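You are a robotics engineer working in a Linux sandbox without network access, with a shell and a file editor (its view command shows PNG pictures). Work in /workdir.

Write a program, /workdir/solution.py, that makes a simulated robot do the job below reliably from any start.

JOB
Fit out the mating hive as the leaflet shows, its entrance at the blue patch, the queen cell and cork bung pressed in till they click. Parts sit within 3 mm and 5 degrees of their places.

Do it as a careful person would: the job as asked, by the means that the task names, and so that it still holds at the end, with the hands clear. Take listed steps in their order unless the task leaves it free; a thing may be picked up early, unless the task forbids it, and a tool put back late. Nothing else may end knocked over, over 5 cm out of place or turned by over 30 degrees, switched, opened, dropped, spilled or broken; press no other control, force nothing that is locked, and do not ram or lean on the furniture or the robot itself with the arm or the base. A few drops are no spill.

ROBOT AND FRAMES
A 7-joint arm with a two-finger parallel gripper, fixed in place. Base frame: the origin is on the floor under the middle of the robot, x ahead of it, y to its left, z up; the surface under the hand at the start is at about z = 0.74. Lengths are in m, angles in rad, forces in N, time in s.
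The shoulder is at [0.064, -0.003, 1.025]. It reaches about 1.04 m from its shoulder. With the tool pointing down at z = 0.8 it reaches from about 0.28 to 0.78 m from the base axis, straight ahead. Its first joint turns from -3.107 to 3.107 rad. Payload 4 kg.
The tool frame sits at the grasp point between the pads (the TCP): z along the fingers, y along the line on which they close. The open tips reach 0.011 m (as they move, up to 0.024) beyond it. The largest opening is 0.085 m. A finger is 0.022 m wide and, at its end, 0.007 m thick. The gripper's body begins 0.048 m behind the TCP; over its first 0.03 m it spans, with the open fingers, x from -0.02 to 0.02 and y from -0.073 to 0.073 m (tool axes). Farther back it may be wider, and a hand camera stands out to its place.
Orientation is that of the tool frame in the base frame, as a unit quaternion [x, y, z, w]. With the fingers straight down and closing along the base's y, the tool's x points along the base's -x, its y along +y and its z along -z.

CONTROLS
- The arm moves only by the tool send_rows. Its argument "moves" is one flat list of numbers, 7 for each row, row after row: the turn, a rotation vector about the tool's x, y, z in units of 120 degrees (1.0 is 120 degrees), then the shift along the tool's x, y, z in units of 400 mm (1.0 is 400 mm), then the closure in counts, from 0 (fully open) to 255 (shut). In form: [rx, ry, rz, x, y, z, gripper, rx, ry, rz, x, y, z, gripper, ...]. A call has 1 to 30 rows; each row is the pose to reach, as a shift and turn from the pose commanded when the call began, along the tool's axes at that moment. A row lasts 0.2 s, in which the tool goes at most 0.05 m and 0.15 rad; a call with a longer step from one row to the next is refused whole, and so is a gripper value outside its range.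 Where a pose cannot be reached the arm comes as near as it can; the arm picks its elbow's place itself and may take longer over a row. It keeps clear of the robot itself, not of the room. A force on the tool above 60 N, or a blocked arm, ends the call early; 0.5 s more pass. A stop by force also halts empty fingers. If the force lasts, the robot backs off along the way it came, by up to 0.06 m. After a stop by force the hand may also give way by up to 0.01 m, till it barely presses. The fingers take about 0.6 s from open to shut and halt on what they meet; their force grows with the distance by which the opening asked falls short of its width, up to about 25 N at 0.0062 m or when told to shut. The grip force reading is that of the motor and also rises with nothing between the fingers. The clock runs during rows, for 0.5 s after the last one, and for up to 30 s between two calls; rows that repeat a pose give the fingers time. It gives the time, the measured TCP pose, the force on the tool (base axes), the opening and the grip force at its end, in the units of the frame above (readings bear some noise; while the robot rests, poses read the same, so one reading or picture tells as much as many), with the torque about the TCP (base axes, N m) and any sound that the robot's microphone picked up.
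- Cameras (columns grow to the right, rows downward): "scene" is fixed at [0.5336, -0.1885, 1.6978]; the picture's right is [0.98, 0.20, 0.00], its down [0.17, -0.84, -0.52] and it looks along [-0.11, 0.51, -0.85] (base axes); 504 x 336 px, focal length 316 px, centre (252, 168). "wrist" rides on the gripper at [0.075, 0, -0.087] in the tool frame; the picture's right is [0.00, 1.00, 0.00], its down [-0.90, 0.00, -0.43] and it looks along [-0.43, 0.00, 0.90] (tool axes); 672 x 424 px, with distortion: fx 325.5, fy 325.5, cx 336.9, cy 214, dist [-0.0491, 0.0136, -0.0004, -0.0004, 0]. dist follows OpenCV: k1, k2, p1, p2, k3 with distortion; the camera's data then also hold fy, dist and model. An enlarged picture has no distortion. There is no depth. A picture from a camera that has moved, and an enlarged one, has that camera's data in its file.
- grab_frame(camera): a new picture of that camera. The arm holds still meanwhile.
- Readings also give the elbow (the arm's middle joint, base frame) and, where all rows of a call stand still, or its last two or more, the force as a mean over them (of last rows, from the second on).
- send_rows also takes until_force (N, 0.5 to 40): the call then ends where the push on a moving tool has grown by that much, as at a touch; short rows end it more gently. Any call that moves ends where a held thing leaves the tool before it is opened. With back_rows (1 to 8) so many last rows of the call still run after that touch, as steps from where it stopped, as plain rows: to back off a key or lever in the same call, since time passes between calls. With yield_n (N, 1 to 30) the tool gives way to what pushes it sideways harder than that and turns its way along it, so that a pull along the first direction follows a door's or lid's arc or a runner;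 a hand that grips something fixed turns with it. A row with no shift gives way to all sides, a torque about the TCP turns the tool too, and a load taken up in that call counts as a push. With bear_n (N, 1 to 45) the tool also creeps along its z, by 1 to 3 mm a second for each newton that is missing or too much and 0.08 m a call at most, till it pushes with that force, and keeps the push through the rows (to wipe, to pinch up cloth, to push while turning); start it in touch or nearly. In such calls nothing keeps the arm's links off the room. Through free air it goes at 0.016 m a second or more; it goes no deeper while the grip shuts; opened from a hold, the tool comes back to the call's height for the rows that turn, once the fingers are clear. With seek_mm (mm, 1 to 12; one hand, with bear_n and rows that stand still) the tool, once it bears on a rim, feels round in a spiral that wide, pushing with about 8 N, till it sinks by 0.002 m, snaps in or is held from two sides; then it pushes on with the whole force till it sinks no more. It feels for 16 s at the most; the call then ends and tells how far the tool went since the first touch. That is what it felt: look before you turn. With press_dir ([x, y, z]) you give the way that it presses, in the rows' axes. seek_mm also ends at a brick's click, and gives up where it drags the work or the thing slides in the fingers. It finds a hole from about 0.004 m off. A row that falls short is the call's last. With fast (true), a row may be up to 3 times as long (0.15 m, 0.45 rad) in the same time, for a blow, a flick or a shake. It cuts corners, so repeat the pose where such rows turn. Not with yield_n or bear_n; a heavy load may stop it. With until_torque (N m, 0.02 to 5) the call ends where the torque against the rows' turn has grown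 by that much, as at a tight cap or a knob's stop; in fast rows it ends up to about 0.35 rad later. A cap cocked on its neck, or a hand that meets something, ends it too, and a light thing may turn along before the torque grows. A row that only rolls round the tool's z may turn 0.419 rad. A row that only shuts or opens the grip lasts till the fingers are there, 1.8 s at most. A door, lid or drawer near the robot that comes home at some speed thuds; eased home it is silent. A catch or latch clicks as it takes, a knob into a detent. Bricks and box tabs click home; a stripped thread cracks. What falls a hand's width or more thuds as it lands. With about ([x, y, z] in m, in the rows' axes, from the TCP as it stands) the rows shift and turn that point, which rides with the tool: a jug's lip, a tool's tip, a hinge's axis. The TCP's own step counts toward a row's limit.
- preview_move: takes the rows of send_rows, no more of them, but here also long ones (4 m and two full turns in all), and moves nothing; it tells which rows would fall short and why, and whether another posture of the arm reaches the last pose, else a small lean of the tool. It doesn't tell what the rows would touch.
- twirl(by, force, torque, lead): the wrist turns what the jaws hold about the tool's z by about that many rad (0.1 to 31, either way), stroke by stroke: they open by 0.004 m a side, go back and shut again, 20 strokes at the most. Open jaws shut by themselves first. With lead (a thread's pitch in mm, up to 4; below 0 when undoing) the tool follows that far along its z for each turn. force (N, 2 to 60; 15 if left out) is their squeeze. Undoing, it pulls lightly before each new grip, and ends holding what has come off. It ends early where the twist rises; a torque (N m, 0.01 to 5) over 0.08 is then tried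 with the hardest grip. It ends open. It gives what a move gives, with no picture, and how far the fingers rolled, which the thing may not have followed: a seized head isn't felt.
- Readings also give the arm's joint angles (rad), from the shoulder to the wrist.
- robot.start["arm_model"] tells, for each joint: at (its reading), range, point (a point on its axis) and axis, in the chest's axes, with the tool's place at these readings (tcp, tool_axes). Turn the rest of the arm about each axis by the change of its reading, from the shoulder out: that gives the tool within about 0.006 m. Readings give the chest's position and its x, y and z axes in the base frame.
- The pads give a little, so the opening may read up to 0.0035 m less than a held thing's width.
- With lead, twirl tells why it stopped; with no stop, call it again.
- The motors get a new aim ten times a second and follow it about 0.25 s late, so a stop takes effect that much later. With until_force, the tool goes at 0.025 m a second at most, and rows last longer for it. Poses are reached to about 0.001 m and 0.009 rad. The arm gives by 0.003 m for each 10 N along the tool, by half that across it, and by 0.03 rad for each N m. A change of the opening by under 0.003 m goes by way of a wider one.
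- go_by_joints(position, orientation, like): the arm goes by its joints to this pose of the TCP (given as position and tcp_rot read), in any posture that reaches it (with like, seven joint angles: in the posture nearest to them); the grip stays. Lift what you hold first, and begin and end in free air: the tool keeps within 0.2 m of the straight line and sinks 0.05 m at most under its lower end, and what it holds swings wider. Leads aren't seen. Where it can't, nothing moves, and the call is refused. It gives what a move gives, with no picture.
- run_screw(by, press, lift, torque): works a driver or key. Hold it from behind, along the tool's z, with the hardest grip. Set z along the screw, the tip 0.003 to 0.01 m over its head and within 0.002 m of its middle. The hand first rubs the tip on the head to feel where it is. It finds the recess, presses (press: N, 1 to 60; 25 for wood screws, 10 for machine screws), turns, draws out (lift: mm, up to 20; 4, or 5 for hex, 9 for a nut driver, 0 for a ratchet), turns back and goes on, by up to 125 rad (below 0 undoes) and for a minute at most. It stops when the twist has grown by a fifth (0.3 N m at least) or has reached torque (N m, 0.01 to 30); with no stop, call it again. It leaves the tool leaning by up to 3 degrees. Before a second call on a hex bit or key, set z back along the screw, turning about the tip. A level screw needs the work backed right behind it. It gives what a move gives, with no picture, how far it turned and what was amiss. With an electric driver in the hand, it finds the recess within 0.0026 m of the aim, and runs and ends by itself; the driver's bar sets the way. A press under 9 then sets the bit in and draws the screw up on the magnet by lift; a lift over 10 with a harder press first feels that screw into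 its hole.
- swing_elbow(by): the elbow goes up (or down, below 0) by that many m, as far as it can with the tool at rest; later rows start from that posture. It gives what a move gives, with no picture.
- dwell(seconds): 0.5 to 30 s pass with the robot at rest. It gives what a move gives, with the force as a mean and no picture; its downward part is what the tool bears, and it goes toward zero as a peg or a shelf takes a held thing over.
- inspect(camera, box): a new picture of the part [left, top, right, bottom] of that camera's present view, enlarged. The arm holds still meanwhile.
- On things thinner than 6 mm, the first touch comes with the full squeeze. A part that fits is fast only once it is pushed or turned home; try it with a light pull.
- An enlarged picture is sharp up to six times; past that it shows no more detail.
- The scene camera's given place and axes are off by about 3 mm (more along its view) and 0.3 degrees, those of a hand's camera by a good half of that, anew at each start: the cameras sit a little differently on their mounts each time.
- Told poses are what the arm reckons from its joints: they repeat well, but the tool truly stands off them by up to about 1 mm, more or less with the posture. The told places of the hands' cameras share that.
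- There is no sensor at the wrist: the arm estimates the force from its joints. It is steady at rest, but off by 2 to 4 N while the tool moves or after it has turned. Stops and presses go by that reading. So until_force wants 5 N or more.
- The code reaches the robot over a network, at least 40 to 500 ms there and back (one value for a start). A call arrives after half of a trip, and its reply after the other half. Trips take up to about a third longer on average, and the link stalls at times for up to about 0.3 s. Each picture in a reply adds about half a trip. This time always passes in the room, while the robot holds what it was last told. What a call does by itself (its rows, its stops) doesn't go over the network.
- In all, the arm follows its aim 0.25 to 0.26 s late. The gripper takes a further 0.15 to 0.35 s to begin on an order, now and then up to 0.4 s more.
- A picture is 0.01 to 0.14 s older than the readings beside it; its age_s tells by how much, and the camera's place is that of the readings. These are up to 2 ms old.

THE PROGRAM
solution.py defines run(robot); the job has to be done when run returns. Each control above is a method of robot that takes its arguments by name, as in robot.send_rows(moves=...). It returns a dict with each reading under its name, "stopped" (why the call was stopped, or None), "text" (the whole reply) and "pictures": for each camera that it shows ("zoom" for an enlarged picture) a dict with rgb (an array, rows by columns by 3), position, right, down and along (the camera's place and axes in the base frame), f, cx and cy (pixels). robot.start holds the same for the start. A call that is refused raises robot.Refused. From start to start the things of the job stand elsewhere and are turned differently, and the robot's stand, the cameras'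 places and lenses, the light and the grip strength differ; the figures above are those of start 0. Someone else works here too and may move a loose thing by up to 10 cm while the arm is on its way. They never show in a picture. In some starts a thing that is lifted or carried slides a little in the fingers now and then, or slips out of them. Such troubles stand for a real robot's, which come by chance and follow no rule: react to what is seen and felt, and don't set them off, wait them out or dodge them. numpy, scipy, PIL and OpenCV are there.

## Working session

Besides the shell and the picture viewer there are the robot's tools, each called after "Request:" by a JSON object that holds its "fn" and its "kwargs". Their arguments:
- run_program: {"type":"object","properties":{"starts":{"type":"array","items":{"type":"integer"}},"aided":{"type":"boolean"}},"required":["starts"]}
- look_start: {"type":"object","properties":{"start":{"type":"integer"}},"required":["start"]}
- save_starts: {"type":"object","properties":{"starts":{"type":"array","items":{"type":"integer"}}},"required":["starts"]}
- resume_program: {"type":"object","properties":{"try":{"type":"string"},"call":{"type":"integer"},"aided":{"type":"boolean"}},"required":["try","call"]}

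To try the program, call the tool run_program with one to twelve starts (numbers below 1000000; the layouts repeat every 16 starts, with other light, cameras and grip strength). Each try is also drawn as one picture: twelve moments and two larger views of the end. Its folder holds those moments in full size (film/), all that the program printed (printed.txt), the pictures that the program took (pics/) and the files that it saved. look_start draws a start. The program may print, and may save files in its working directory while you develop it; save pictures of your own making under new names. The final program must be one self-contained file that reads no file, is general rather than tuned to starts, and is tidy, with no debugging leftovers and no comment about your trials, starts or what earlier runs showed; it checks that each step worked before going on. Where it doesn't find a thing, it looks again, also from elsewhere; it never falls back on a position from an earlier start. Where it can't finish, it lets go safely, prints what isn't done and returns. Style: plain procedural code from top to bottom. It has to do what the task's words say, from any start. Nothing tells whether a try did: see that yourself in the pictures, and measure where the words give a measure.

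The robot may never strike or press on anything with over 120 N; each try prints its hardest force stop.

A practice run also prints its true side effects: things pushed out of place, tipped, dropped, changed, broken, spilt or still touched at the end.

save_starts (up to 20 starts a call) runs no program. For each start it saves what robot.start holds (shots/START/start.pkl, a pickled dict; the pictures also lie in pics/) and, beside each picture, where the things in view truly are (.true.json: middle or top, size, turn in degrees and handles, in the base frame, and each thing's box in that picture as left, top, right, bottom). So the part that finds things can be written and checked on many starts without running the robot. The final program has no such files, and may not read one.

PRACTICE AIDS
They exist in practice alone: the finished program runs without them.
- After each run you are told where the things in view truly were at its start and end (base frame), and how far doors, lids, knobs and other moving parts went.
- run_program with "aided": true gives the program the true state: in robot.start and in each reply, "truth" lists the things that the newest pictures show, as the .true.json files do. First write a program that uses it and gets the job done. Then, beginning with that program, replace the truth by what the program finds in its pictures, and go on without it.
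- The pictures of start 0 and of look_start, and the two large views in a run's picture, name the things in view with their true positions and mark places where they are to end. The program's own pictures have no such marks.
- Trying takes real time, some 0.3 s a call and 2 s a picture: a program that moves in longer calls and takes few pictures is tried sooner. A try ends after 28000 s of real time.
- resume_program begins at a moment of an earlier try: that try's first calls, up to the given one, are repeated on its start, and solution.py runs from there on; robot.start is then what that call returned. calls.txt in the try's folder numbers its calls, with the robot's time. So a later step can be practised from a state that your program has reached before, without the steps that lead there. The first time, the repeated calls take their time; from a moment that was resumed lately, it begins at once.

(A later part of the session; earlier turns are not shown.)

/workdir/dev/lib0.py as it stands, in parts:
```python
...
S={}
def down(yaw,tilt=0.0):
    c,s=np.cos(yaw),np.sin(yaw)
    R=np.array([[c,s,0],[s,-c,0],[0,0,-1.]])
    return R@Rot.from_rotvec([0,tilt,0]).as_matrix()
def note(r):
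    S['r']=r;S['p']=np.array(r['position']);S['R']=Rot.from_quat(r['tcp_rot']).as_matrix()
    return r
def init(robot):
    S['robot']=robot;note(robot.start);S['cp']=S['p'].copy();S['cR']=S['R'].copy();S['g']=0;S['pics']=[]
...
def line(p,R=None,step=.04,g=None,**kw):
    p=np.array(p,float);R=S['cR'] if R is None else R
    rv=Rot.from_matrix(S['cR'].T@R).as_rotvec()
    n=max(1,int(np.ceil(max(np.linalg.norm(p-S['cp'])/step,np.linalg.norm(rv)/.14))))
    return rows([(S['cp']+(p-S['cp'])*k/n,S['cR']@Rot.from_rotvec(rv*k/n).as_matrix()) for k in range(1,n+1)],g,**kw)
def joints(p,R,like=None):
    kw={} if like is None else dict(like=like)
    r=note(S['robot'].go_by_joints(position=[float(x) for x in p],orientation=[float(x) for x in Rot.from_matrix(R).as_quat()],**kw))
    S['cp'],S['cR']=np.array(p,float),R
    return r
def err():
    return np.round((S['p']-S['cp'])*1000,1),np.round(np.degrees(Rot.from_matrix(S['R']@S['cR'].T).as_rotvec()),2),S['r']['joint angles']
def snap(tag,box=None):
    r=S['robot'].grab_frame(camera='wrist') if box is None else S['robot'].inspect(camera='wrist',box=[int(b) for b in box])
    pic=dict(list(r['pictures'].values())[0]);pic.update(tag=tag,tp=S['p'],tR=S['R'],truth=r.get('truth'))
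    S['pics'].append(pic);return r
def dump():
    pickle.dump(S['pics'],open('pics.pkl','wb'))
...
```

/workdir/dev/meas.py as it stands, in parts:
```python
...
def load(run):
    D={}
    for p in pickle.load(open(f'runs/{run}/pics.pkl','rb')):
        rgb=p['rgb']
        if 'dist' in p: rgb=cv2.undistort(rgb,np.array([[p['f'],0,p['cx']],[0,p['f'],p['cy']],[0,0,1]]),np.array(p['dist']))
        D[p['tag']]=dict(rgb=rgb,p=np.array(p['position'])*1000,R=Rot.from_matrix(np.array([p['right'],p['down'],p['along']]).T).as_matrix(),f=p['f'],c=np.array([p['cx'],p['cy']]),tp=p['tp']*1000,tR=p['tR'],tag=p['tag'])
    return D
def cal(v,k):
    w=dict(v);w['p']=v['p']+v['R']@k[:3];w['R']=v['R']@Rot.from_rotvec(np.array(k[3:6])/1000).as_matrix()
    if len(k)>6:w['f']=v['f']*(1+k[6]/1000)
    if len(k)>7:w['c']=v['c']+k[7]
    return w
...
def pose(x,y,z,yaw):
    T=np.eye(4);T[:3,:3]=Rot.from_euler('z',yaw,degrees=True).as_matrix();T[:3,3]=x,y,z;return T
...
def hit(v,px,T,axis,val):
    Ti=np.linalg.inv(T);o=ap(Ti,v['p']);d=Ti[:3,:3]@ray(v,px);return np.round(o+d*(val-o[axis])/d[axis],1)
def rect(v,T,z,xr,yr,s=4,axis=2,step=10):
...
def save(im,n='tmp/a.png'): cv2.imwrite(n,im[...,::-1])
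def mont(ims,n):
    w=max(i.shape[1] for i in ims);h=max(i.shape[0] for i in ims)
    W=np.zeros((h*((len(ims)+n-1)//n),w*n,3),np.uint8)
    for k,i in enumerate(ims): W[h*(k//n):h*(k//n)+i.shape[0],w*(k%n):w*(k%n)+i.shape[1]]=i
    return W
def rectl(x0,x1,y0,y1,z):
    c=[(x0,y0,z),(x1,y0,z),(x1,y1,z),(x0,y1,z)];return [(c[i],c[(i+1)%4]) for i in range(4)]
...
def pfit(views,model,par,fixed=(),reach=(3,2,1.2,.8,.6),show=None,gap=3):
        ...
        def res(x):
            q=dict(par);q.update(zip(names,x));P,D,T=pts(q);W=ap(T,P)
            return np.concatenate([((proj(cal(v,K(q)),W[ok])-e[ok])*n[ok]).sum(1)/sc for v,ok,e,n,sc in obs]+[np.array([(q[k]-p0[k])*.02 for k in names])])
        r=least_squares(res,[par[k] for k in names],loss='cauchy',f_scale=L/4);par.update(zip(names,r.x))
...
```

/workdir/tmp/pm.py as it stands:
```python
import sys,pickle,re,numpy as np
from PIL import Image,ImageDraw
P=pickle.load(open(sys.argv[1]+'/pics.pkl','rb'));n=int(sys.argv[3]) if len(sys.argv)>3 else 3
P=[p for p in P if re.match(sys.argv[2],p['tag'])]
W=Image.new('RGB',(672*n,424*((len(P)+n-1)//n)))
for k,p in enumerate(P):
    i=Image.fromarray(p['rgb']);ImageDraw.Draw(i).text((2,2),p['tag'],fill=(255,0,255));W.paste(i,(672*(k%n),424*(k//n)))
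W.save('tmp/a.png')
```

View /workdir/tmp/a.png

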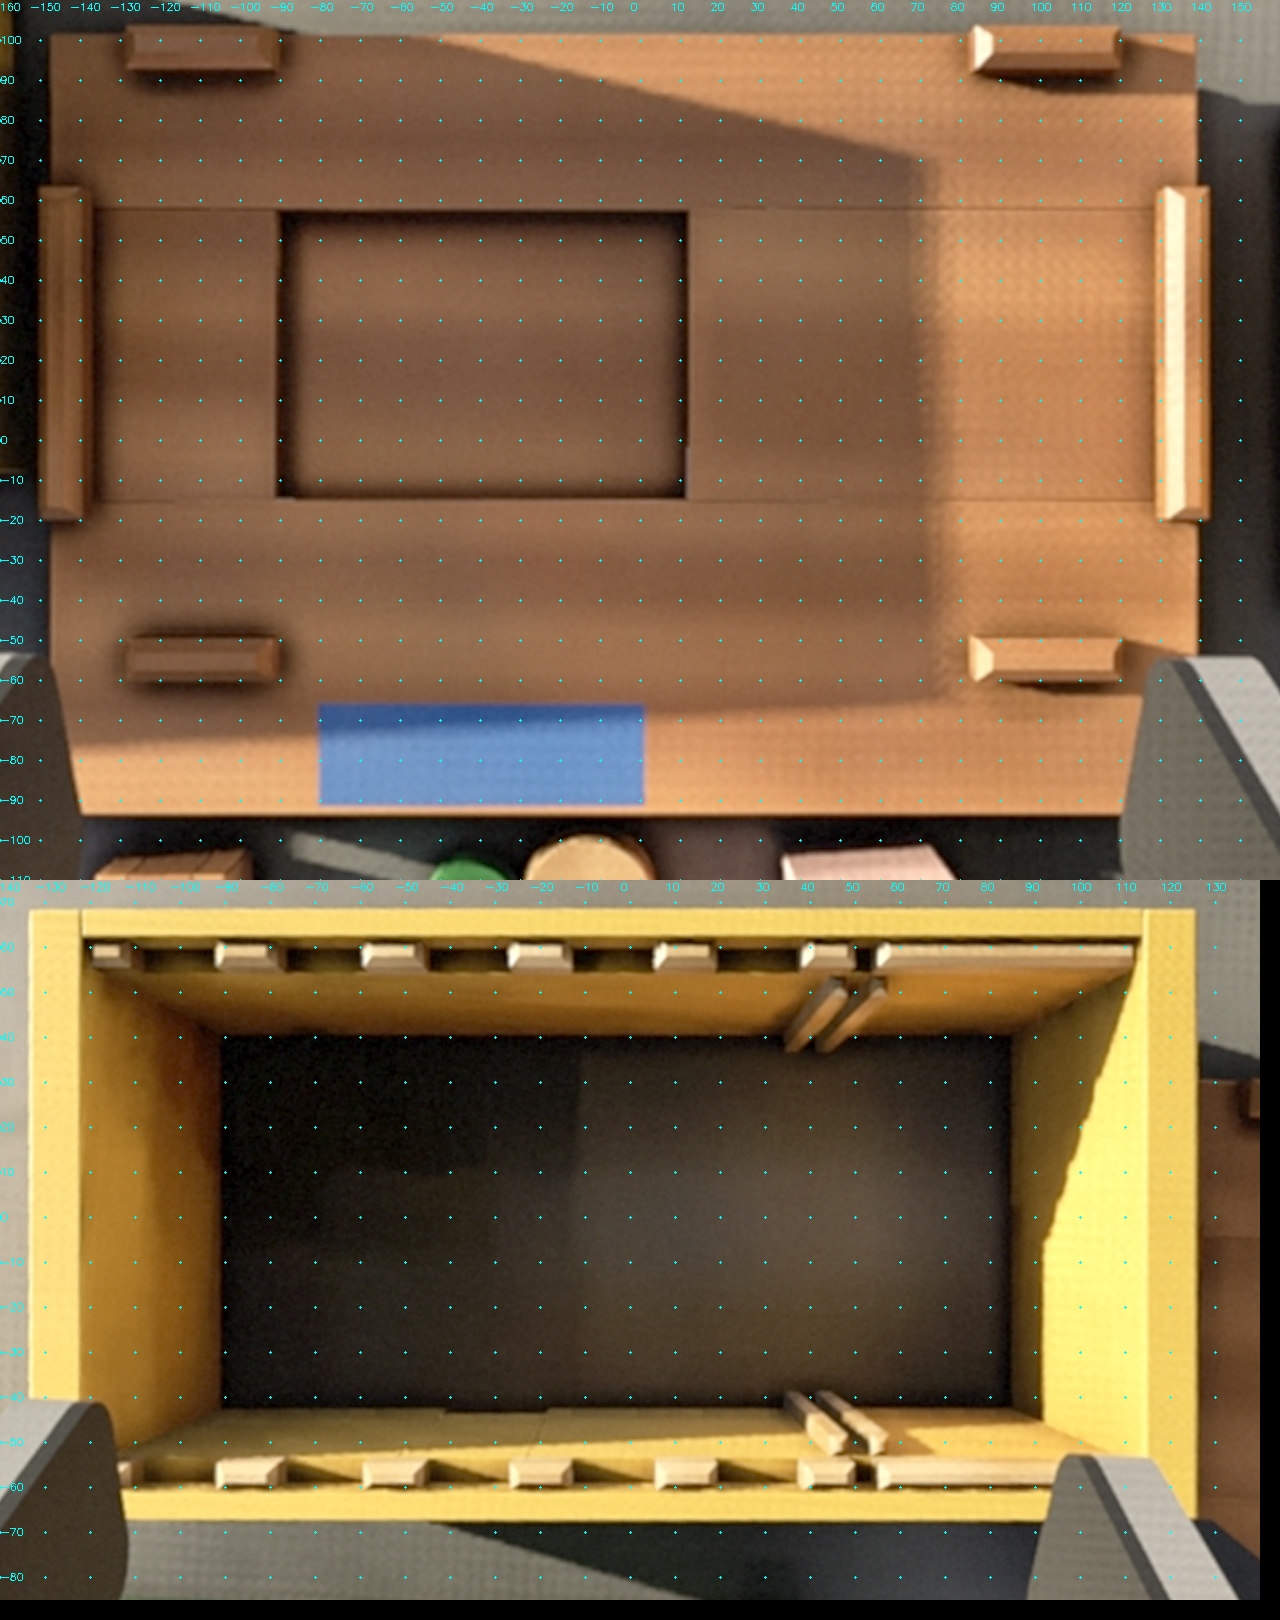

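```bash
cd /workdir; cat > tmp/t.py <<'E'
import sys;sys.path.insert(0,'dev')
from meas import *
D=load('005_start2');np.set_printoptions(suppress=True,precision=1)
def floor(q):
    s=rectl(-q['L'],q['L'],q['y0'],q['y1'],0)+rectl(q['px0'],q['px1'],q['py0'],q['py1'],q['pz'])+rectl(q['rx0'],q['rx1'],-q['ry'],q['ry'],0)
    b=[(sx*136-5,sx*136+5,-40,40,0,9) for sx in(1,-1)]+[(sx*103-18,sx*103+18,sy*74-5,sy*74+5,0,9) for sx in(1,-1) for sy in(1,-1)]
    return s,b
par=dict(X=505,Y=31,Z=768,A=-90,L=141,y0=-113,y1=79,px0=-74,px1=6,py0=-110,py1=-86,pz=0,rx0=-85,rx1=17,ry=36,tx=0,ty=0,tz=0,wx=0,wy=0,wz=0,df=0)
V=[D[f'floor{k}'] for k in range(4)]
par=pfit(V,floor,par,fixed=['df','pz'],reach=(6,4,3,2,1.2,.8))
par=pfit(V,floor,par,fixed=[],reach=(1.2,.8))
K={k:par[k] for k in 'tx ty tz wx wy wz'.split()}
def body(q):
    s=rectl(-q['L'],q['L'],-q['W'],q['W'],100)+rectl(-q['l'],q['l'],-q['w'],q['w'],100)+rectl(-q['l'],q['l'],-q['wi'],q['wi'],0)
    s+=[((sx*q['L'],sy*q['W'],0),(sx*q['L'],sy*q['W'],100)) for sx in(1,-1) for sy in(1,-1)]
    b=[(-130,-118,-68,68,0,100),(118,130,-68,68,0,100),(-130,130,62,68,0,100),(-130,130,-68,-62,0,100),(-130,130,56,68,0,90),(-130,130,-68,-56,0,90)]
    return s,b
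V=[D[f'body{k}'] for k in '0 0a 0b 1 1a 1b 3 4'.split()]
par=dict(X=537,Y=320,Z=740,A=-87,L=130,W=68,l=118,w=62,wi=56,**K)
par=pfit(V,body,par,fixed=list(K),reach=(2.5,2,1.2,.8))
par=pfit(V,body,par,fixed=[],reach=(2,1.2,.8))
pickle.dump(par,open('tmp/bodypar.pkl','wb'))
E
python3 tmp/t.py
```

```text
med res mm 2.519 n 975 {'X': 1194.57, 'Y': -6.84, 'Z': 940.26, 'A': -89.68, 'L': 4757.75, 'y0': -3809.24, 'y1': 2659.83, 'px0': -2548.21, 'px1': 146.23, 'py0': -3809.05, 'py1': -2895.04, 'rx0': -2905.66, 'rx1': 515.78, 'ry': 1202.83, 'tx': 68.02, 'ty': -57.48, 'tz': -12295.9, 'wx': -3.1, 'wy': 3.12, 'wz': -6.15}
med res mm 3.020 n 1116 {'X': 1194.5, 'Y': -7.29, 'Z': 938.45, 'A': -89.78, 'L': 4763.12, 'y0': -3812.6, 'y1': 2662.44, 'px0': -2543.3, 'px1': 150.76, 'py0': -3809.59, 'py1': -2895.48, 'pz': 10.97, 'rx0': -2907.21, 'rx1': 517.67, 'ry': 1203.34, 'tx': 73.32, 'ty': -34.68, 'tz': -12264.0, 'wx': -1.42, 'wy': 2.73, 'wz': -4.4, 'df': -3.3}
med res mm 1.705 n 208 {'X': 537.43, 'Y': 336.85, 'Z': 737.54, 'A': -88.36, 'L': 136.4, 'W': 75.84, 'l': 135.62, 'w': 75.9, 'wi': 67.77}
med res mm 1.841 n 216 {'X': 537.8, 'Y': 337.15, 'Z': 737.23, 'A': -87.27, 'L': 135.42, 'W': 75.68, 'l': 135.92, 'w': 75.39, 'wi': 68.34, 'tx': 73.4, 'ty': -34.76, 'tz': -12263.98, 'wx': -1.43, 'wy': 2.85, 'wz': -5.13}
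```

```bash
cd /workdir; sed -i 's/(q\[k\]-p0\[k\])\*.02 for k in names\])\])/(q[k]-p0[k])*.02 for k in names])])/' dev/meas.py; cat > tmp/t.py <<'E'
import sys;sys.path.insert(0,'dev')
from meas import *
D=load('005_start2');np.set_printoptions(suppress=True,precision=1)
def floor(q):
    s=rectl(-q['L'],q['L'],q['y0'],q['y1'],0)+rectl(q['px0'],q['px1'],q['py0'],q['py1'],q['pz'])+rectl(q['rx0'],q['rx1'],-q['ry'],q['ry'],0)
    b=[(sx*136-5,sx*136+5,-40,40,0,9) for sx in(1,-1)]+[(sx*103-18,sx*103+18,sy*74-5,sy*74+5,0,9) for sx in(1,-1) for sy in(1,-1)]
    return s,b
par=dict(X=505,Y=31,Z=768,A=-90,L=141,y0=-113,y1=79,px0=-74,px1=6,py0=-110,py1=-86,pz=0,rx0=-85,rx1=17,ry=36,tx=0,ty=0,tz=0,wx=0,wy=0,wz=0,df=0)
VF=[D[f'floor{k}'] for k in range(4)]
fp=pfit(VF,floor,par,fixed=['df','pz','tz'],reach=(6,4,3,2,1.2,.8))
K={k:fp[k] for k in 'tx ty tz wx wy wz'.split()}
def body(q):
    s=rectl(-q['L'],q['L'],-q['W'],q['W'],100)+rectl(-q['l'],q['l'],-q['w'],q['w'],100)+rectl(-q['l'],q['l'],-q['wi'],q['wi'],0)
    s+=[((sx*q['L'],sy*q['W'],0),(sx*q['L'],sy*q['W'],100)) for sx in(1,-1) for sy in(1,-1)]
    b=[(-130,-118,-68,68,0,100),(118,130,-68,68,0,100),(-130,130,62,68,0,100),(-130,130,-68,-62,0,100),(-130,130,56,68,0,90),(-130,130,-68,-56,0,90)]
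    return s,b
V=[D[f'body{k}'] for k in '0 0a 0b 1 1a 1b 3 4'.split()]
par=dict(X=537,Y=320,Z=740,A=-87,L=130,W=68,l=118,w=62,wi=56,**K)
par=pfit(V,body,par,fixed=list(K),reach=(2.5,2,1.2,.8))
par=pfit(V,body,par,fixed=['L'],reach=(2,1.2,.8))
pickle.dump(par,open('tmp/bodypar.pkl','wb'))
par['df']=0
pfit(V,body,par,fixed=['L'],reach=(1.2,.8))
fp['tz']=par['tz']
fp=pfit(VF,floor,fp,fixed=['df','tz'],reach=(1.2,.8))
pickle.dump(fp,open('tmp/floorpar.pkl','wb'))
E
python3 tmp/t.py
```

```text
med res mm 0.129 n 858 {'X': 505.33, 'Y': 30.36, 'Z': 769.62, 'A': -89.49, 'L': 141.42, 'y0': -113.24, 'y1': 78.91, 'px0': -75.5, 'px1': 4.52, 'py0': -113.24, 'py1': -86.07, 'rx0': -86.28, 'rx1': 14.66, 'ry': 35.77, 'tx': 1.54, 'ty': -2.39, 'wx': -8.21, 'wy': 2.68, 'wz': -9.17}
med res mm 0.348 n 1134 {'X': 537.85, 'Y': 321.24, 'Z': 738.83, 'A': -86.46, 'L': 130.38, 'W': 68.16, 'l': 119.35, 'w': 62.0, 'wi': 56.18}
med res mm 0.117 n 1148 {'X': 537.93, 'Y': 321.48, 'Z': 739.0, 'A': -87.26, 'W': 68.3, 'l': 119.48, 'w': 62.19, 'wi': 56.15, 'tx': 2.92, 'ty': 0.65, 'tz': -0.67, 'wx': -0.17, 'wy': -0.63, 'wz': 4.19}
med res mm 0.120 n 1155 {'X': 537.93, 'Y': 321.47, 'Z': 739.01, 'A': -87.26, 'W': 68.3, 'l': 119.48, 'w': 62.18, 'wi': 56.17, 'tx': 2.89, 'ty': 0.67, 'tz': -0.07, 'wx': -0.09, 'wy': -0.54, 'wz': 4.16, 'df': -2.02}
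med res mm 0.123 n 849 {'X': 505.38, 'Y': 30.35, 'Z': 769.52, 'A': -89.46, 'L': 141.73, 'y0': -113.47, 'y1': 79.08, 'px0': -75.69, 'px1': 4.47, 'py0': -113.44, 'py1': -86.23, 'pz': 0.19, 'rx0': -86.4, 'rx1': 14.72, 'ry': 35.84, 'tx': 1.55, 'ty': -2.24, 'wx': -7.77, 'wy': 2.67, 'wz': -9.8}
```

```bash
cd /workdir; cat >> tmp/t.py <<'E'
print('single views')
for v in VF:
    q=dict(X=505,Y=31,Z=768,A=-90,L=141.5,y0=-113.5,y1=79.5,px0=-75,px1=5,py0=-111,py1=-86,pz=0,rx0=-85.7,rx1=15.7,ry=35.7)
    if v['tag']=='floor0':q['Y']=34
    print(v['tag'],v['p'],v['R'][:,2]*1000,v['f'],v['c'],v['rgb'].shape,(v['p']-v['tp'])@v['tR'],(v['tR'].T@v['R'])[:,2]*1000)
    pfit([v],floor,q,fixed=[k for k in q if k not in 'XYZA'],reach=(4,2,1.2,.8))
pfit(VF,floor,fp,fixed=['df','tz'],reach=(1.2,.8),show=2)
E
python3 tmp/t.py | tail -10; cat runs/005_start2/calls.txt | head -40; cat runs/005_start2/pics/00[2-6]*.json
```

```text
single views
floor0 [ 485.5   32.  1141. ] [   -0.     -1.3 -1000. ] 595.9 [335.4 210.9] (422, 672, 3) [ 75.5  -1.8 -87.4] [-431.2    2.2  902.3]
med res mm 0.138 n 222 {'X': 506.03, 'Y': 34.02, 'Z': 769.26, 'A': -90.09}
floor1 [ 260.4   70.6 1064.5] [ 592.6 -101.6 -799.1] 593.9 [336.4 210. ] (422, 672, 3) [ 74.3   1.  -87.8] [-431.2    2.7  902.2]
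med res mm 0.138 n 229 {'X': 504.78, 'Y': 28.14, 'Z': 768.96, 'A': -89.95}
floor2 [ 485.3  259.1 1064.9] [  -1.5 -600.  -800. ] 591.3 [334.5 212.8] (422, 672, 3) [ 76.    0.7 -88.7] [-428.1    0.9  903.7]
med res mm 0.116 n 221 {'X': 502.85, 'Y': 32.46, 'Z': 769.76, 'A': -89.9}
floor3 [ 485.3 -197.1 1064.2] [  -4.9  601.8 -798.6] 593.9 [339.3 213.7] (422, 672, 3) [ 73.4  -0.4 -87.1] [-428.8    0.5  903.4]
med res mm 0.119 n 197 {'X': 507.56, 'Y': 29.39, 'Z': 768.61, 'A': -90.26}
med res mm 0.125 n 859 {'X': 505.38, 'Y': 30.34, 'Z': 769.48, 'A': -89.43, 'L': 141.77, 'y0': -113.48, 'y1': 79.09, 'px0': -75.67, 'px1': 4.45, 'py0': -113.44, 'py1': -86.22, 'pz': 0.27, 'rx0': -86.49, 'rx1': 14.73, 'ry': 35.84, 'tx': 1.42, 'ty': -2.1, 'wx': -7.44, 'wy': 3.02, 'wz': -10.36}
1 11.2 s go_by_joints
2 12.4 s send_rows
3 12.7 s inspect
4 13.2 s inspect
5 13.6 s inspect
6 14.9 s send_rows
7 23.1 s go_by_joints
8 24.5 s send_rows
9 24.8 s inspect
10 25.2 s inspect
11 25.6 s inspect
12 26.1 s inspect
13 27.6 s send_rows
14 31.9 s go_by_joints
15 33.1 s send_rows
16 33.5 s inspect
17 33.9 s inspect
18 35.3 s send_rows
19 43.4 s go_by_joints
20 44.6 s send_rows
21 44.9 s inspect
22 45.3 s inspect
23 46.6 s send_rows
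24 52.2 s go_by_joints
25 53.2 s send_rows
26 53.5 s inspect
27 54.7 s send_rows
28 61.5 s go_by_joints
29 62.7 s send_rows
30 63.0 s inspect
31 64.3 s send_rows
32 69.8 s go_by_joints
33 71.0 s send_rows
34 71.3 s inspect
35 71.7 s inspect
36 73.0 s send_rows
37 78.7 s go_by_joints
38 79.9 s send_rows
39 80.2 s inspect
40 81.8 s send_rows
{"position": [0.5322, 0.3215, 1.1307], "right": [-0.0007, -1.0, -0.0], "down": [-1.0, 0.0007, -0.003], "along": [0.003, 0.0, -1.0], "f": 601.8, "cx": 335.4, "cy": 210.9, "age_s": 0.035}{"position": [0.5321, 0.3214, 1.1309], "right": [-0.0007, -1.0, -0.0002], "down": [-1.0, 0.0007, -0.0031], "along": [0.0031, 0.0002, -1.0], "f": 953.2, "cx": 534.1, "cy": 210.9, "age_s": 0.019}{"position": [0.5321, 0.3215, 1.131], "right": [-0.0007, -1.0, -0.0002], "down": [-1.0, 0.0007, -0.0032], "along": [0.0032, 0.0002, -1.0], "f": 952.6, "cx": 138.1, "cy": 210.9, "age_s": 0.04}
```

View /workdir/tmp/a.png

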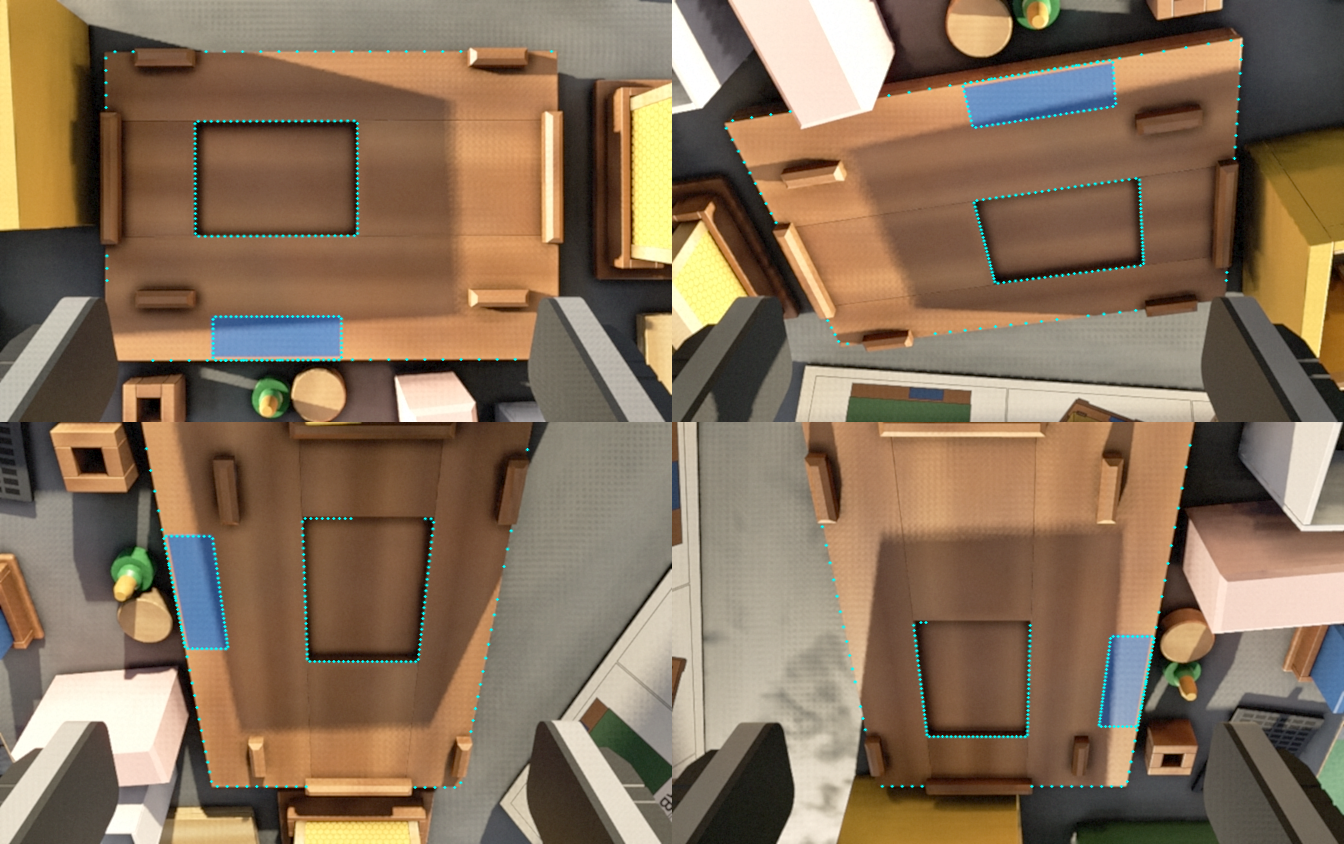

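```bash
cd /workdir; cat >> dev/meas.py <<'E'
import io,contextlib
KN='tx ty tz wx wy wz'.split()
def repose(V,model,par,reach=(4,2.5,1.5,.8,.6)):
    out=[]
    for v in V:
        q=dict(par);q.update({k:0 for k in KN})
        with contextlib.redirect_stdout(io.StringIO()): q=pfit([v],model,q,fixed=[k for k in q if k not in KN],reach=reach)
        out.append(cal(v,[q[k] for k in KN]))
    return out
E
cat > tmp/t.py <<'E'
import sys;sys.path.insert(0,'dev')
from meas import *
D=load('005_start2');np.set_printoptions(suppress=True,precision=1)
bp=pickle.load(open('tmp/bodypar.pkl','rb'))
def body(q):
    s=rectl(-q['L'],q['L'],-q['W'],q['W'],q['H'])+rectl(-q['l'],q['l'],-q['w'],q['w'],q['H'])+rectl(-q['l'],q['l'],-q['wi'],q['wi'],0)
    s+=[((sx*q['L'],sy*q['W'],0),(sx*q['L'],sy*q['W'],100)) for sx in(1,-1) for sy in(1,-1)]
    b=[(-130,-119,-68,68,0,100),(119,130,-68,68,0,100),(-130,130,62,68,0,100),(-130,130,-68,-62,0,100),(-130,130,56,68,0,90),(-130,130,-68,-56,0,90)]
    return s,b
V=[cal(D[f'body{k}'],[bp[k] for k in KN]) for k in '0 1 3 4'.split()]
par={k:v for k,v in bp.items() if k not in KN};par['W']=68;par['H']=100
for i in range(6):
    V=repose(V,body,par,(1.2,.8));par=pfit(V,body,par,fixed=['W'],reach=(.8,))
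T=pose(*[par[k] for k in 'XYZA']);Ti=np.linalg.inv(T)
def like(tag,v): return dict(D[tag],p=v['p'],R=v['R'])
b0,b1,b3,b4=V
e1,e3,e4=like('ent1',b1),like('ent3',b3),like('ent4',b4)
b0a,b0b,b1a,b1b=like('body0a',b0),like('body0b',b0),like('body1a',b1),like('body1b',b1)
print('guide top at wall',hit(e1,(152,335),T,1,-68),hit(e1,(181,330),T,1,-68),hit(e1,(446,273),T,1,-68),hit(e1,(478,267),T,1,-68))
z=hit(e1,(446,273),T,1,-68)[2]
print('ledge',hit(e4,(299,110),T,1,-62),hit(e4,(252,100),T,1,-56),hit(b1b,(395,355),T,1,56),hit(b1b,(410,190),T,2,0))
ims=[rect(e1,T,z,(-70,5),(-90,-55),9,step=5),rect(b0b,T,0,(25,100),(30,70),9,step=5),rect(b1b,T,56,(10,120),(50,110),6,axis=1,step=5),rect(b1a,T,56,(-120,-10),(50,110),6,axis=1,step=5),rect(e4,T,97,(-80,-5),(-75,-45),9,step=5),rect(e3,T,97,(-80,-5),(-75,-45),9,step=5)]
save(mont(ims,2))
E
python3 tmp/t.py
```

```text
med res mm 0.103 n 824 {'X': 537.97, 'Y': 321.49, 'Z': 739.12, 'A': -87.26, 'L': 130.39, 'l': 119.42, 'w': 62.02, 'wi': 56.06, 'H': 99.93}
med res mm 0.093 n 825 {'X': 537.97, 'Y': 321.49, 'Z': 739.2, 'A': -87.25, 'L': 130.37, 'l': 119.37, 'w': 61.96, 'wi': 56.04, 'H': 99.9}
med res mm 0.093 n 826 {'X': 537.97, 'Y': 321.49, 'Z': 739.25, 'A': -87.26, 'L': 130.34, 'l': 119.32, 'w': 61.93, 'wi': 56.03, 'H': 99.89}
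med res mm 0.094 n 831 {'X': 537.96, 'Y': 321.49, 'Z': 739.29, 'A': -87.26, 'L': 130.31, 'l': 119.28, 'w': 61.92, 'wi': 56.02, 'H': 99.88}
med res mm 0.093 n 839 {'X': 537.95, 'Y': 321.49, 'Z': 739.32, 'A': -87.26, 'L': 130.28, 'l': 119.24, 'w': 61.91, 'wi': 56.02, 'H': 99.88}
med res mm 0.095 n 841 {'X': 537.95, 'Y': 321.5, 'Z': 739.33, 'A': -87.26, 'L': 130.25, 'l': 119.21, 'w': 61.91, 'wi': 56.02, 'H': 99.9}
guide top at wall [ -6.9 -68.   25.2] [-12.1 -68.   25.5] [-57.9 -68.   25. ] [-63.2 -68.   25.2]
ledge [ 26.5 -62.   98.1] [ 25.  -56.   91.9] [62.6 56.  84.7] [64.  53.8  0. ]
```

View /workdir/tmp/a.png

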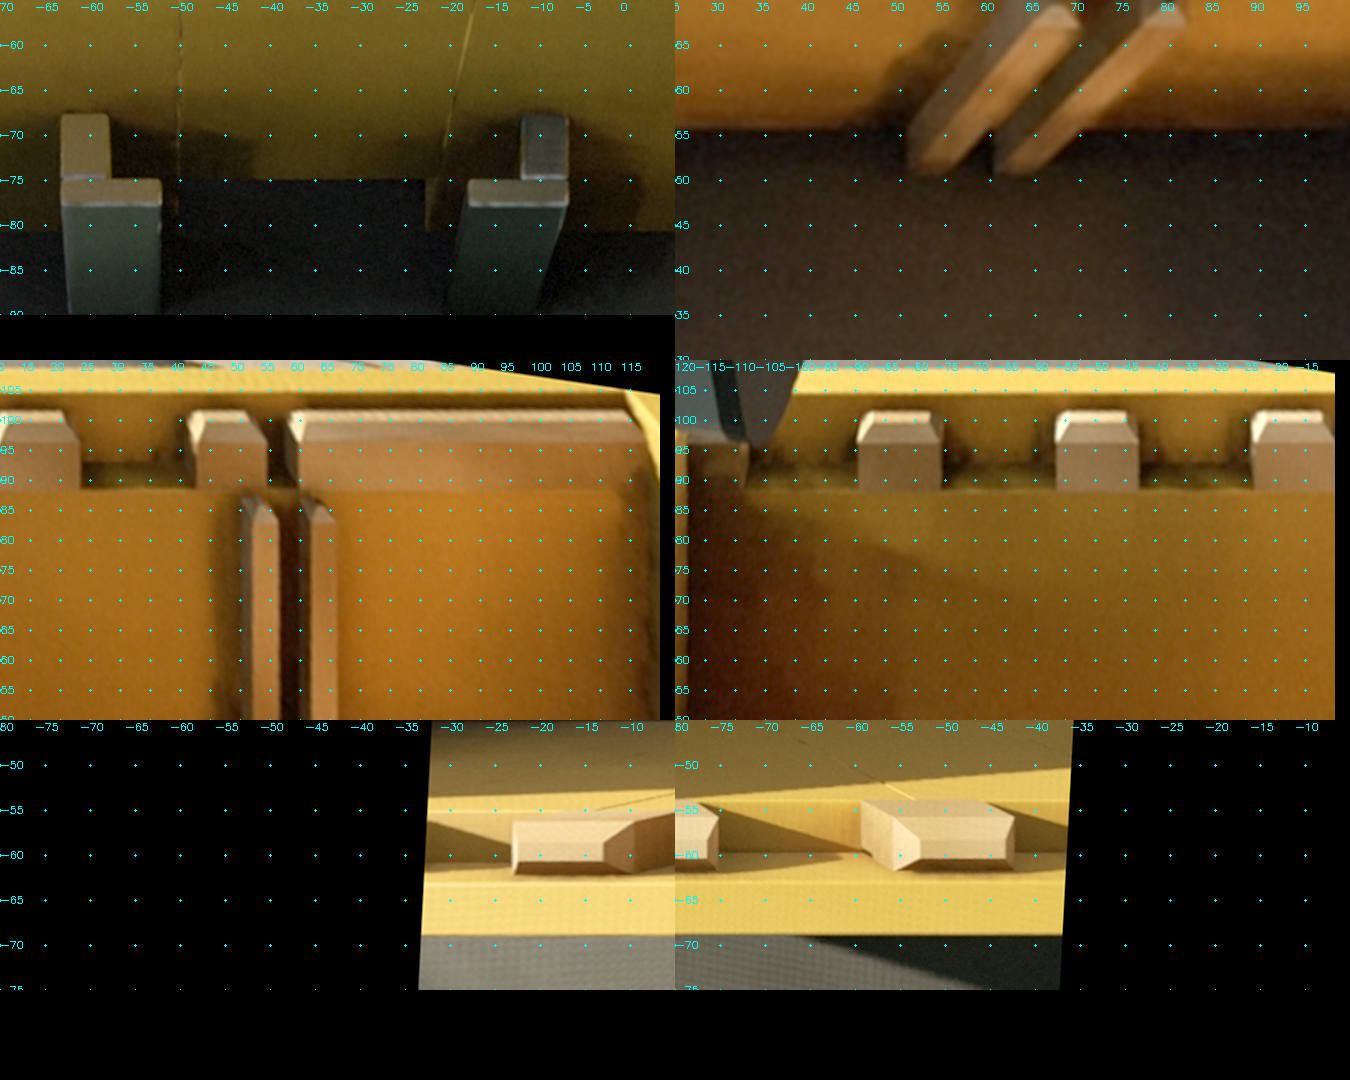

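```bash
cd /workdir
cat > dev/e3.py <<'E'
def show(t):
    r=S['r'];print(t,'t',r['clock'],*err()[:2],'F',r['wrist_force'],r['torque'],'op',r['opening'],r['grip_force'],r['stopped'])
def dwell(t): return note(S['robot'].dwell(seconds=t))
def szoom(tag,t,size):
    pic=S['robot'].start['pictures']['scene'];c=np.array(t)-pic['position'];d=c@pic['along']
    x=252+pic['f']*(c@pic['right'])/d;y=168+pic['f']*(c@pic['down'])/d;w=max(size/d*pic['f']/2,42);h=w*2/3
    x=np.clip(x,w,504-w);y=np.clip(y,h,336-h)
    r=S['robot'].inspect(camera='scene',box=[int(v) for v in(x-w,y-h,x+w,y+h)])
    pic=dict(r['pictures']['zoom']);pic.update(tag=tag,tp=S['p'],tR=S['R'],truth=r.get('truth'));S['pics'].append(pic);return r
def tr(r,n): print([t for t in r['truth'] if t['name']==n] if isinstance(r['truth'],list) else r['truth'])
def run(robot):
    init(robot)
    joints([.5,.03,1.0],down(0),like=[0,.4,0,1.3,0,1.3,0]);show('j');print(S['r']['joint angles'])
    line([.5,.03,.9]);show('line')
    for i in range(4): dwell(.5);show('dw')
    for d in([.0003,0,0],[0,.0003,0],[0,0,.0003],[.001,0,0],[0,-.001,0]):
        line(S['cp']+d);show(d);dwell(.5);show('dw')
    line([.45,.03,.88],down(.6));show('line');dwell(1);show('dw')
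    snap('open');szoom('sopen',S['p']+[0,0,.08],.4)
    for g in(60,120,180,230,255):
        line(S['cp'],g=g);show(g)
        if g in(120,255): snap('g%d'%g);szoom('s%d'%g,S['p']+[0,0,.05],.3)
    line([.505,-.03,.81],down(0));show('line');szoom('sside',S['p']+[0,0,.08],.4)
    r=line([.505,-.03,.78],until_force=6);show('touch');print(r['text']);dwell(1);show('dw');print(S['p'])
    r=robot.send_rows(moves=[0,0,0,0,0,-.01/.4,255]);note(r);show('back10');S['cp']=S['p'].copy()
    line([.505,-.03,.9],g=150);
    a=np.radians(-87.2);c=np.array([.537,.3205,0]);ey=np.array([-np.sin(a),np.cos(a),0]);ex=np.array([np.cos(a),np.sin(a),0])
    p=c-.062*ey;R=down(a)
    line(p+[0,0,.9],R);line(p+[0,0,.828],step=.02);dwell(1);show('at');line(S['cp'],g=255);show('shut')
    line(p+[0,0,.87],step=.01);dwell(1);show('lift');r=snap('held');tr(r,'hive body');szoom('sheld',c+[0,0,.85],.4)
    r=line(p+[0,0,.82],until_force=6);show('set');print(S['p']);line(S['cp'],g=150);line(p+[0,0,.9])
    p=c+.1245*ex;R=down(a+np.pi/2)
    line(p+[0,0,.9],R);line(p+[0,0,.828],step=.02);dwell(1);show('at');line(S['cp'],g=255);show('shut')
    line(p+[0,0,.87],step=.01);dwell(1);show('lift');r=snap('held2');tr(r,'hive body');szoom('sheld2',c+[0,0,.85],.4)
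    r=line(p+[0,0,.82],until_force=6);show('set');print(S['p']);line(S['cp'],g=150);line(p+[0,0,.9])
    dump()
E
cat dev/lib0.py dev/e3.py > solution.py; python3 - <<'E'
import pickle,numpy as np
from scipy.spatial.transform import Rotation as Rot
np.set_printoptions(suppress=True,precision=1)
for s in range(0,16,2):
    d=pickle.load(open(f'/workdir/shots/{s}/start.pkl','rb'));w=d['pictures']['wrist'];R=Rot.from_quat(d['tcp_rot']).as_matrix()
    print((w['position']-d['position'])@R*1000,w['along']@R*1000,w['right']@R*1000,w['f'],w['cx'],w['cy'],w['dist']*1000)
E
```

```text
[ 73.5   0.9 -88. ] [-430.1   -0.8  902.7] [  -0.3 1000.     0.7] 325.5 336.9 214.0 [-49.1  13.6  -0.4  -0.4   0. ]
[ 74.6   1.6 -87.9] [-430.5   -0.6  902.6] [  -0.3 1000.     0.5] 325.5 336.9 214.0 [-49.1  13.6  -0.4  -0.4   0. ]
[ 76.4  -1.4 -88.2] [-429.    -0.3  903.3] [  -1.2 1000.    -0.3] 325.5 336.9 214.0 [-49.1  13.6  -0.4  -0.4   0. ]
[ 73.7   1.6 -87.9] [-431.4   -1.4  902.1] [  -1.3 1000.     0.9] 325.5 336.9 214.0 [-49.1  13.6  -0.4  -0.4   0. ]
[ 74.2  -1.6 -88.1] [-430.4   -0.4  902.6] [  -1.2 1000.    -0.1] 325.5 336.9 214.0 [-49.1  13.6  -0.4  -0.4   0. ]
[ 75.7  -2.  -87.9] [-429.7    0.9  903. ] [   0.4 1000.    -0.8] 325.5 336.9 214.0 [-49.1  13.6  -0.4  -0.4   0. ]
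[ 74.5  -1.8 -88. ] [-431.9    0.2  901.9] [  -0.9 1000.    -0.6] 325.5 336.9 214.0 [-49.1  13.6  -0.4  -0.4   0. ]
[ 73.4   0.1 -87.9] [-431.3    0.7  902.2] [  -0.1 1000.    -0.9] 325.5 336.9 214.0 [-49.1  13.6  -0.4  -0.4   0. ]
```

Request:
{"fn": "run_program", "kwargs": {"starts": [2], "aided": true}}

```text
start 2: the program ran to its end; ended at 85 s after 57 calls; force stops 0; side effects: none; picture: runs/006_start2/film.png
truly, at the start (base frame, m): hive body middle [0.532, 0.32, 0.79], turned -87.0 degrees; floor grille middle [0.285, 0.168, 0.748], turned -100.0 degrees; feeder tub middle [0.303, -0.105, 0.786], turned 91.0 degrees; comb frame middle [0.505, -0.165, 0.788], turned -90.0 degrees; fondant block middle [0.333, -0.034, 0.78], turned -84.0 degrees; comb frame middle [0.505, -0.205, 0.788], turned -90.0 degrees; comb frame middle [0.505, -0.245, 0.788], turned -90.0 degrees; comb frame middle [0.505, -0.285, 0.788], turned -90.0 degrees; entrance gate middle [0.275, 0.045, 0.771], turned -90.0 degrees; comb frame middle [0.505, -0.325, 0.788], turned -90.0 degrees; crown board middle [0.346, -0.312, 0.753], turned -88.0 degrees; hive roof middle [0.338, 0.399, 0.769], turned -89.0 degrees; queen excluder middle [0.505, -0.372, 0.796], turned -90.0 degrees; queen cell middle [0.363, 0.07, 0.759], turned -57.0 degrees; cork bung middle [0.366, 0.039, 0.75], turned -8.0 degrees; leaflet middle [0.78, 0.011, 0.873], turned -106.0 degrees
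truly, at the end (base frame, m): hive body middle [0.531, 0.32, 0.79], turned -87.0 degrees; floor grille middle [0.285, 0.168, 0.748], turned -100.0 degrees; feeder tub middle [0.303, -0.105, 0.786], turned 91.0 degrees; comb frame middle [0.505, -0.165, 0.788], turned -90.0 degrees; fondant block middle [0.333, -0.034, 0.78], turned -84.0 degrees; comb frame middle [0.505, -0.205, 0.788], turned -90.0 degrees; comb frame middle [0.505, -0.245, 0.788], turned -90.0 degrees; comb frame middle [0.505, -0.285, 0.788], turned -90.0 degrees; entrance gate middle [0.275, 0.045, 0.771], turned -90.0 degrees; comb frame middle [0.505, -0.325, 0.788], turned -90.0 degrees; crown board middle [0.346, -0.312, 0.753], turned -88.0 degrees; hive roof middle [0.338, 0.399, 0.769], turned -89.0 degrees; queen excluder middle [0.505, -0.372, 0.796], turned -90.0 degrees; queen cell middle [0.363, 0.07, 0.759], turned -57.0 degrees; cork bung middle [0.366, 0.039, 0.75], turned -8.0 degrees; leaflet middle [0.78, 0.011, 0.873], turned -106.0 degrees
, 0.793]
tcp_rot: [1.0, 0.0, 0.0, 0.001]
wrist_force: [1.1, 1.7, 3.5]
torque: [-0.3, 0.22, 0.14]
opening: 0.0
grip_force: 32.5
joint angles: [-0.178, 0.675, -0.159, 1.84, 0.169, 0.641, -0.084]
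elbow: [0.3169, -0.0521, 1.3539]
joints allow a turn about the tool's z of: [4.189, -4.014]
chest position: [-0.0001, 0.0, 1.0248]
chest axes: [[1.0, 0.0, 0.0], [0.0, 1.0, 0.0], [0.0, 0.0, 1.0]]
stopped in row 1: the force on the tool changed by as much as was asked; the commanded pose now lies on the row's line, as far along as the tool got
dw t 46.3 [ 0.4 -0.1  0. ] [-0.   -0.11  0.  ] F [1.8, 2.5, 3.3] [-0.41, 0.3, 0.11] op 0.0 33.1 None
[ 0.5047 -0.0303  0.793 ]
back10 t 47.3 [ 0.8  0.3 10.1] [ 0.   -0.11 -0.11] F [1.1, -0.9, 0.6] [0.09, 0.16, -0.01] op 0.0 33.0 None
at t 55.2 [ 0.1 -0.1  0.7] [0.16 0.   0.28] F [0.6, -0.3, 1.2] [-0.06, 0.2, 0.1] op 0.0347 0.1 None
shut t 56.6 [0.  0.  0.7] [ 0.16  0.   -0.05] F [0.6, 1.1, 1.8] [-0.16, 0.19, 0.11] op 0.012 40.7 None
lift t 60.2 [-0.1 -0.6  0.1] [ 0.07  0.41 -0.12] F [-0.1, 0.7, -6.3] [-0.13, 0.18, 0.1] op 0.012 40.9 None
[{'name': 'hive body', 'centre': [0.532, 0.319, 0.831], 'size': [0.26, 0.146, 0.1], 'yaw': -87.0, 'tilt': 1, 'foot_top_z': [0.78, 0.882]}]
STOP stopped in row 2: the force on the tool changed by as much as was asked; the commanded pose now lies on the row's line, as far along as the tool got
set t 64.0 [0. 0. 0.] [0. 0. 0.] F [0.5, 0.4, -2.2] [0.03, 0.29, -0.16] op 0.012 40.0 stopped in row 2: the force on the tool changed by as much as was asked; the commanded pose now lies on the row's line, as far along as the tool got
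[0.4744 0.3174 0.8293]
at t 73.6 [0.9 0.6 0.3] [-0.24  0.34  0.06] F [0.1, -0.5, 4.9] [0.09, 0.05, -0.07] op 0.0355 0.1 None
shut t 75.2 [1.  0.4 0.3] [-0.24  0.34  0.06] F [-0.7, -0.5, 3.9] [0.07, -0.26, -0.1] op 0.012 41.1 None
lift t 78.9 [ 0.9 -0.5 -0.3] [-0.23  0.11  0.18] F [0.0, 1.3, 1.1] [-0.47, 0.06, -0.07] op 0.012 40.8 None
[{'name': 'hive body', 'centre': [0.531, 0.319, 0.83], 'size': [0.26, 0.146, 0.1], 'yaw': -87.0, 'tilt': 1, 'foot_top_z': [0.778, 0.882]}]
STOP stopped in row 2: the force on the tool changed by as much as was asked; the commanded pose now lies on the row's line, as far along as the tool got
set t 82.7 [0. 0. 0.] [0. 0. 0.] F [-0.3, -2.2, -3.2] [0.02, -0.22, -0.05] op 0.012 40.8 stopped in row 2: the force on the tool changed by as much as was asked; the commanded pose now lies on the row's line, as far along as the tool got
[0.5442 0.1955 0.8284]
```

```bash
cd /workdir; head -28 runs/006_start2/printed.txt|cut -c1-150; python3 tmp/pm.py runs/006_start2 '.'
```

```text
j t 8.6 [ 0.2 -0.1 -0.5] [-0.11 -0.11  0.  ] F [-3.1, 4.1, 5.4] [-0.63, -0.29, 0.28] op 0.0851 0.1 None
[-0.096, 0.368, -0.229, 1.567, 0.089, 1.215, -0.148]
line t 10.2 [-0.6  0.2 -0.2] [-0.11 -0.11  0.11] F [-3.8, 4.8, 3.1] [-0.54, -0.41, 0.23] op 0.0851 0.1 None
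dw t 11.5 [-0.2  0.1 -0.1] [-0.11 -0.11  0.11] F [-3.0, 4.7, 2.1] [-0.56, -0.3, 0.2] op 0.0851 0.0 None
dw t 12.8 [-0.2  0.1 -0.1] [-0.11 -0.11  0.11] F [-2.4, 4.2, 2.3] [-0.48, -0.21, 0.21] op 0.0851 0.1 None
dw t 14.1 [-0.2  0.1 -0.1] [-0.11 -0.11  0.11] F [-1.4, 4.6, 1.8] [-0.55, -0.09, 0.22] op 0.0851 0.0 None
dw t 15.4 [-0.2  0.1 -0.1] [-0.11 -0.11  0.11] F [-2.5, 4.9, 2.4] [-0.63, -0.22, 0.23] op 0.0851 0.1 None
[0.0003, 0, 0] t 16.4 [-0.5  0.1 -0.1] [-0.11 -0.11  0.11] F [-2.2, 5.3, 2.0] [-0.68, -0.16, 0.24] op 0.0851 0.1 None
dw t 17.7 [-0.5  0.1 -0.1] [-0.11 -0.11  0.11] F [-2.2, 4.6, 2.5] [-0.57, -0.14, 0.22] op 0.0851 0.1 None
[0, 0.0003, 0] t 18.7 [-0.5 -0.2 -0.1] [-0.11 -0.11  0.11] F [-2.3, 4.8, 2.4] [-0.6, -0.17, 0.23] op 0.0851 0.0 None
dw t 19.9 [-0.5 -0.2 -0.1] [-0.11 -0.11  0.11] F [-2.5, 5.5, 2.6] [-0.7, -0.19, 0.2] op 0.0851 0.1 None
[0, 0, 0.0003] t 20.9 [-0.5 -0.2 -0.4] [-0.11 -0.11  0.11] F [-2.5, 6.0, 2.9] [-0.8, -0.21, 0.21] op 0.0851 0.1 None
dw t 22.2 [-0.5 -0.2 -0.4] [-0.11 -0.11  0.11] F [-3.2, 5.5, 3.0] [-0.75, -0.3, 0.18] op 0.0851 0.0 None
[0.001, 0, 0] t 23.2 [ 0.1  0.6 -0.2] [-0.11 -0.11  0.11] F [-2.3, 4.0, 2.9] [-0.57, -0.19, 0.17] op 0.0851 0.0 None
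dw t 24.5 [ 0.   0.5 -0.3] [-0.11 -0.11  0.11] F [-3.4, 4.1, 2.9] [-0.51, -0.35, 0.19] op 0.0851 0.0 None
[0, -0.001, 0] t 25.5 [0.5 0.4 0.2] [-0.11 -0.11  0.11] F [-3.7, 2.3, 4.0] [-0.3, -0.37, 0.14] op 0.0851 0.1 None
dw t 26.8 [-0.6  0.   0. ] [-0.11 -0.11  0.11] F [-2.3, 3.8, 1.7] [-0.38, -0.1, 0.14] op 0.0851 0.0 None
line t 28.6 [-0.6 -0.1  0. ] [-0.08 -0.14  0.17] F [-1.4, 3.7, 1.0] [-0.5, 0.05, 0.21] op 0.0851 0.1 None
dw t 30.4 [-0.2 -0.2  0.2] [-0.08 -0.14  0.06] F [-2.3, 3.6, 0.4] [-0.52, -0.13, 0.23] op 0.0851 0.0 None
60 t 32.6 [-0.2 -0.2  0.2] [-0.08 -0.14  0.06] F [-2.2, 3.6, 0.9] [-0.55, -0.15, 0.21] op 0.0653 0.0 None
120 t 34.0 [-0.2 -0.2  0.2] [-0.08 -0.14  0.06] F [-1.6, 3.6, 0.8] [-0.54, -0.05, 0.2] op 0.0451 0.0 None
180 t 36.5 [-0.2 -0.2  0.2] [-0.08 -0.14  0.06] F [-1.3, 3.0, 0.9] [-0.45, 0.01, 0.21] op 0.0253 0.0 None
230 t 38.1 [-0.2 -0.1  0.2] [-0.08 -0.14  0.06] F [-2.0, 2.9, 1.5] [-0.45, -0.09, 0.21] op 0.0083 0.0 None
255 t 39.3 [-0.2 -0.2  0.2] [-0.08 -0.14  0.06] F [-1.9, 2.9, 1.0] [-0.43, -0.09, 0.22] op 0.0 32.6 None
line t 42.2 [-0.1 -0.6 -0.4] [ 0.   -0.11 -0.11] F [-2.7, 4.9, 3.2] [-0.66, -0.23, 0.27] op 0.0 32.4 None
STOP stopped in row 1: the force on the tool changed by as much as was asked; the commanded pose now lies on the row's line, as far along as the tool 
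touch t 44.5 [0. 0. 0.] [0. 0. 0.] F [1.1, 1.7, 3.5] [-0.3, 0.22, 0.14] op 0.0 32.5 stopped in row 1: the force on the tool changed by as much as was 
clock: 44.5
```

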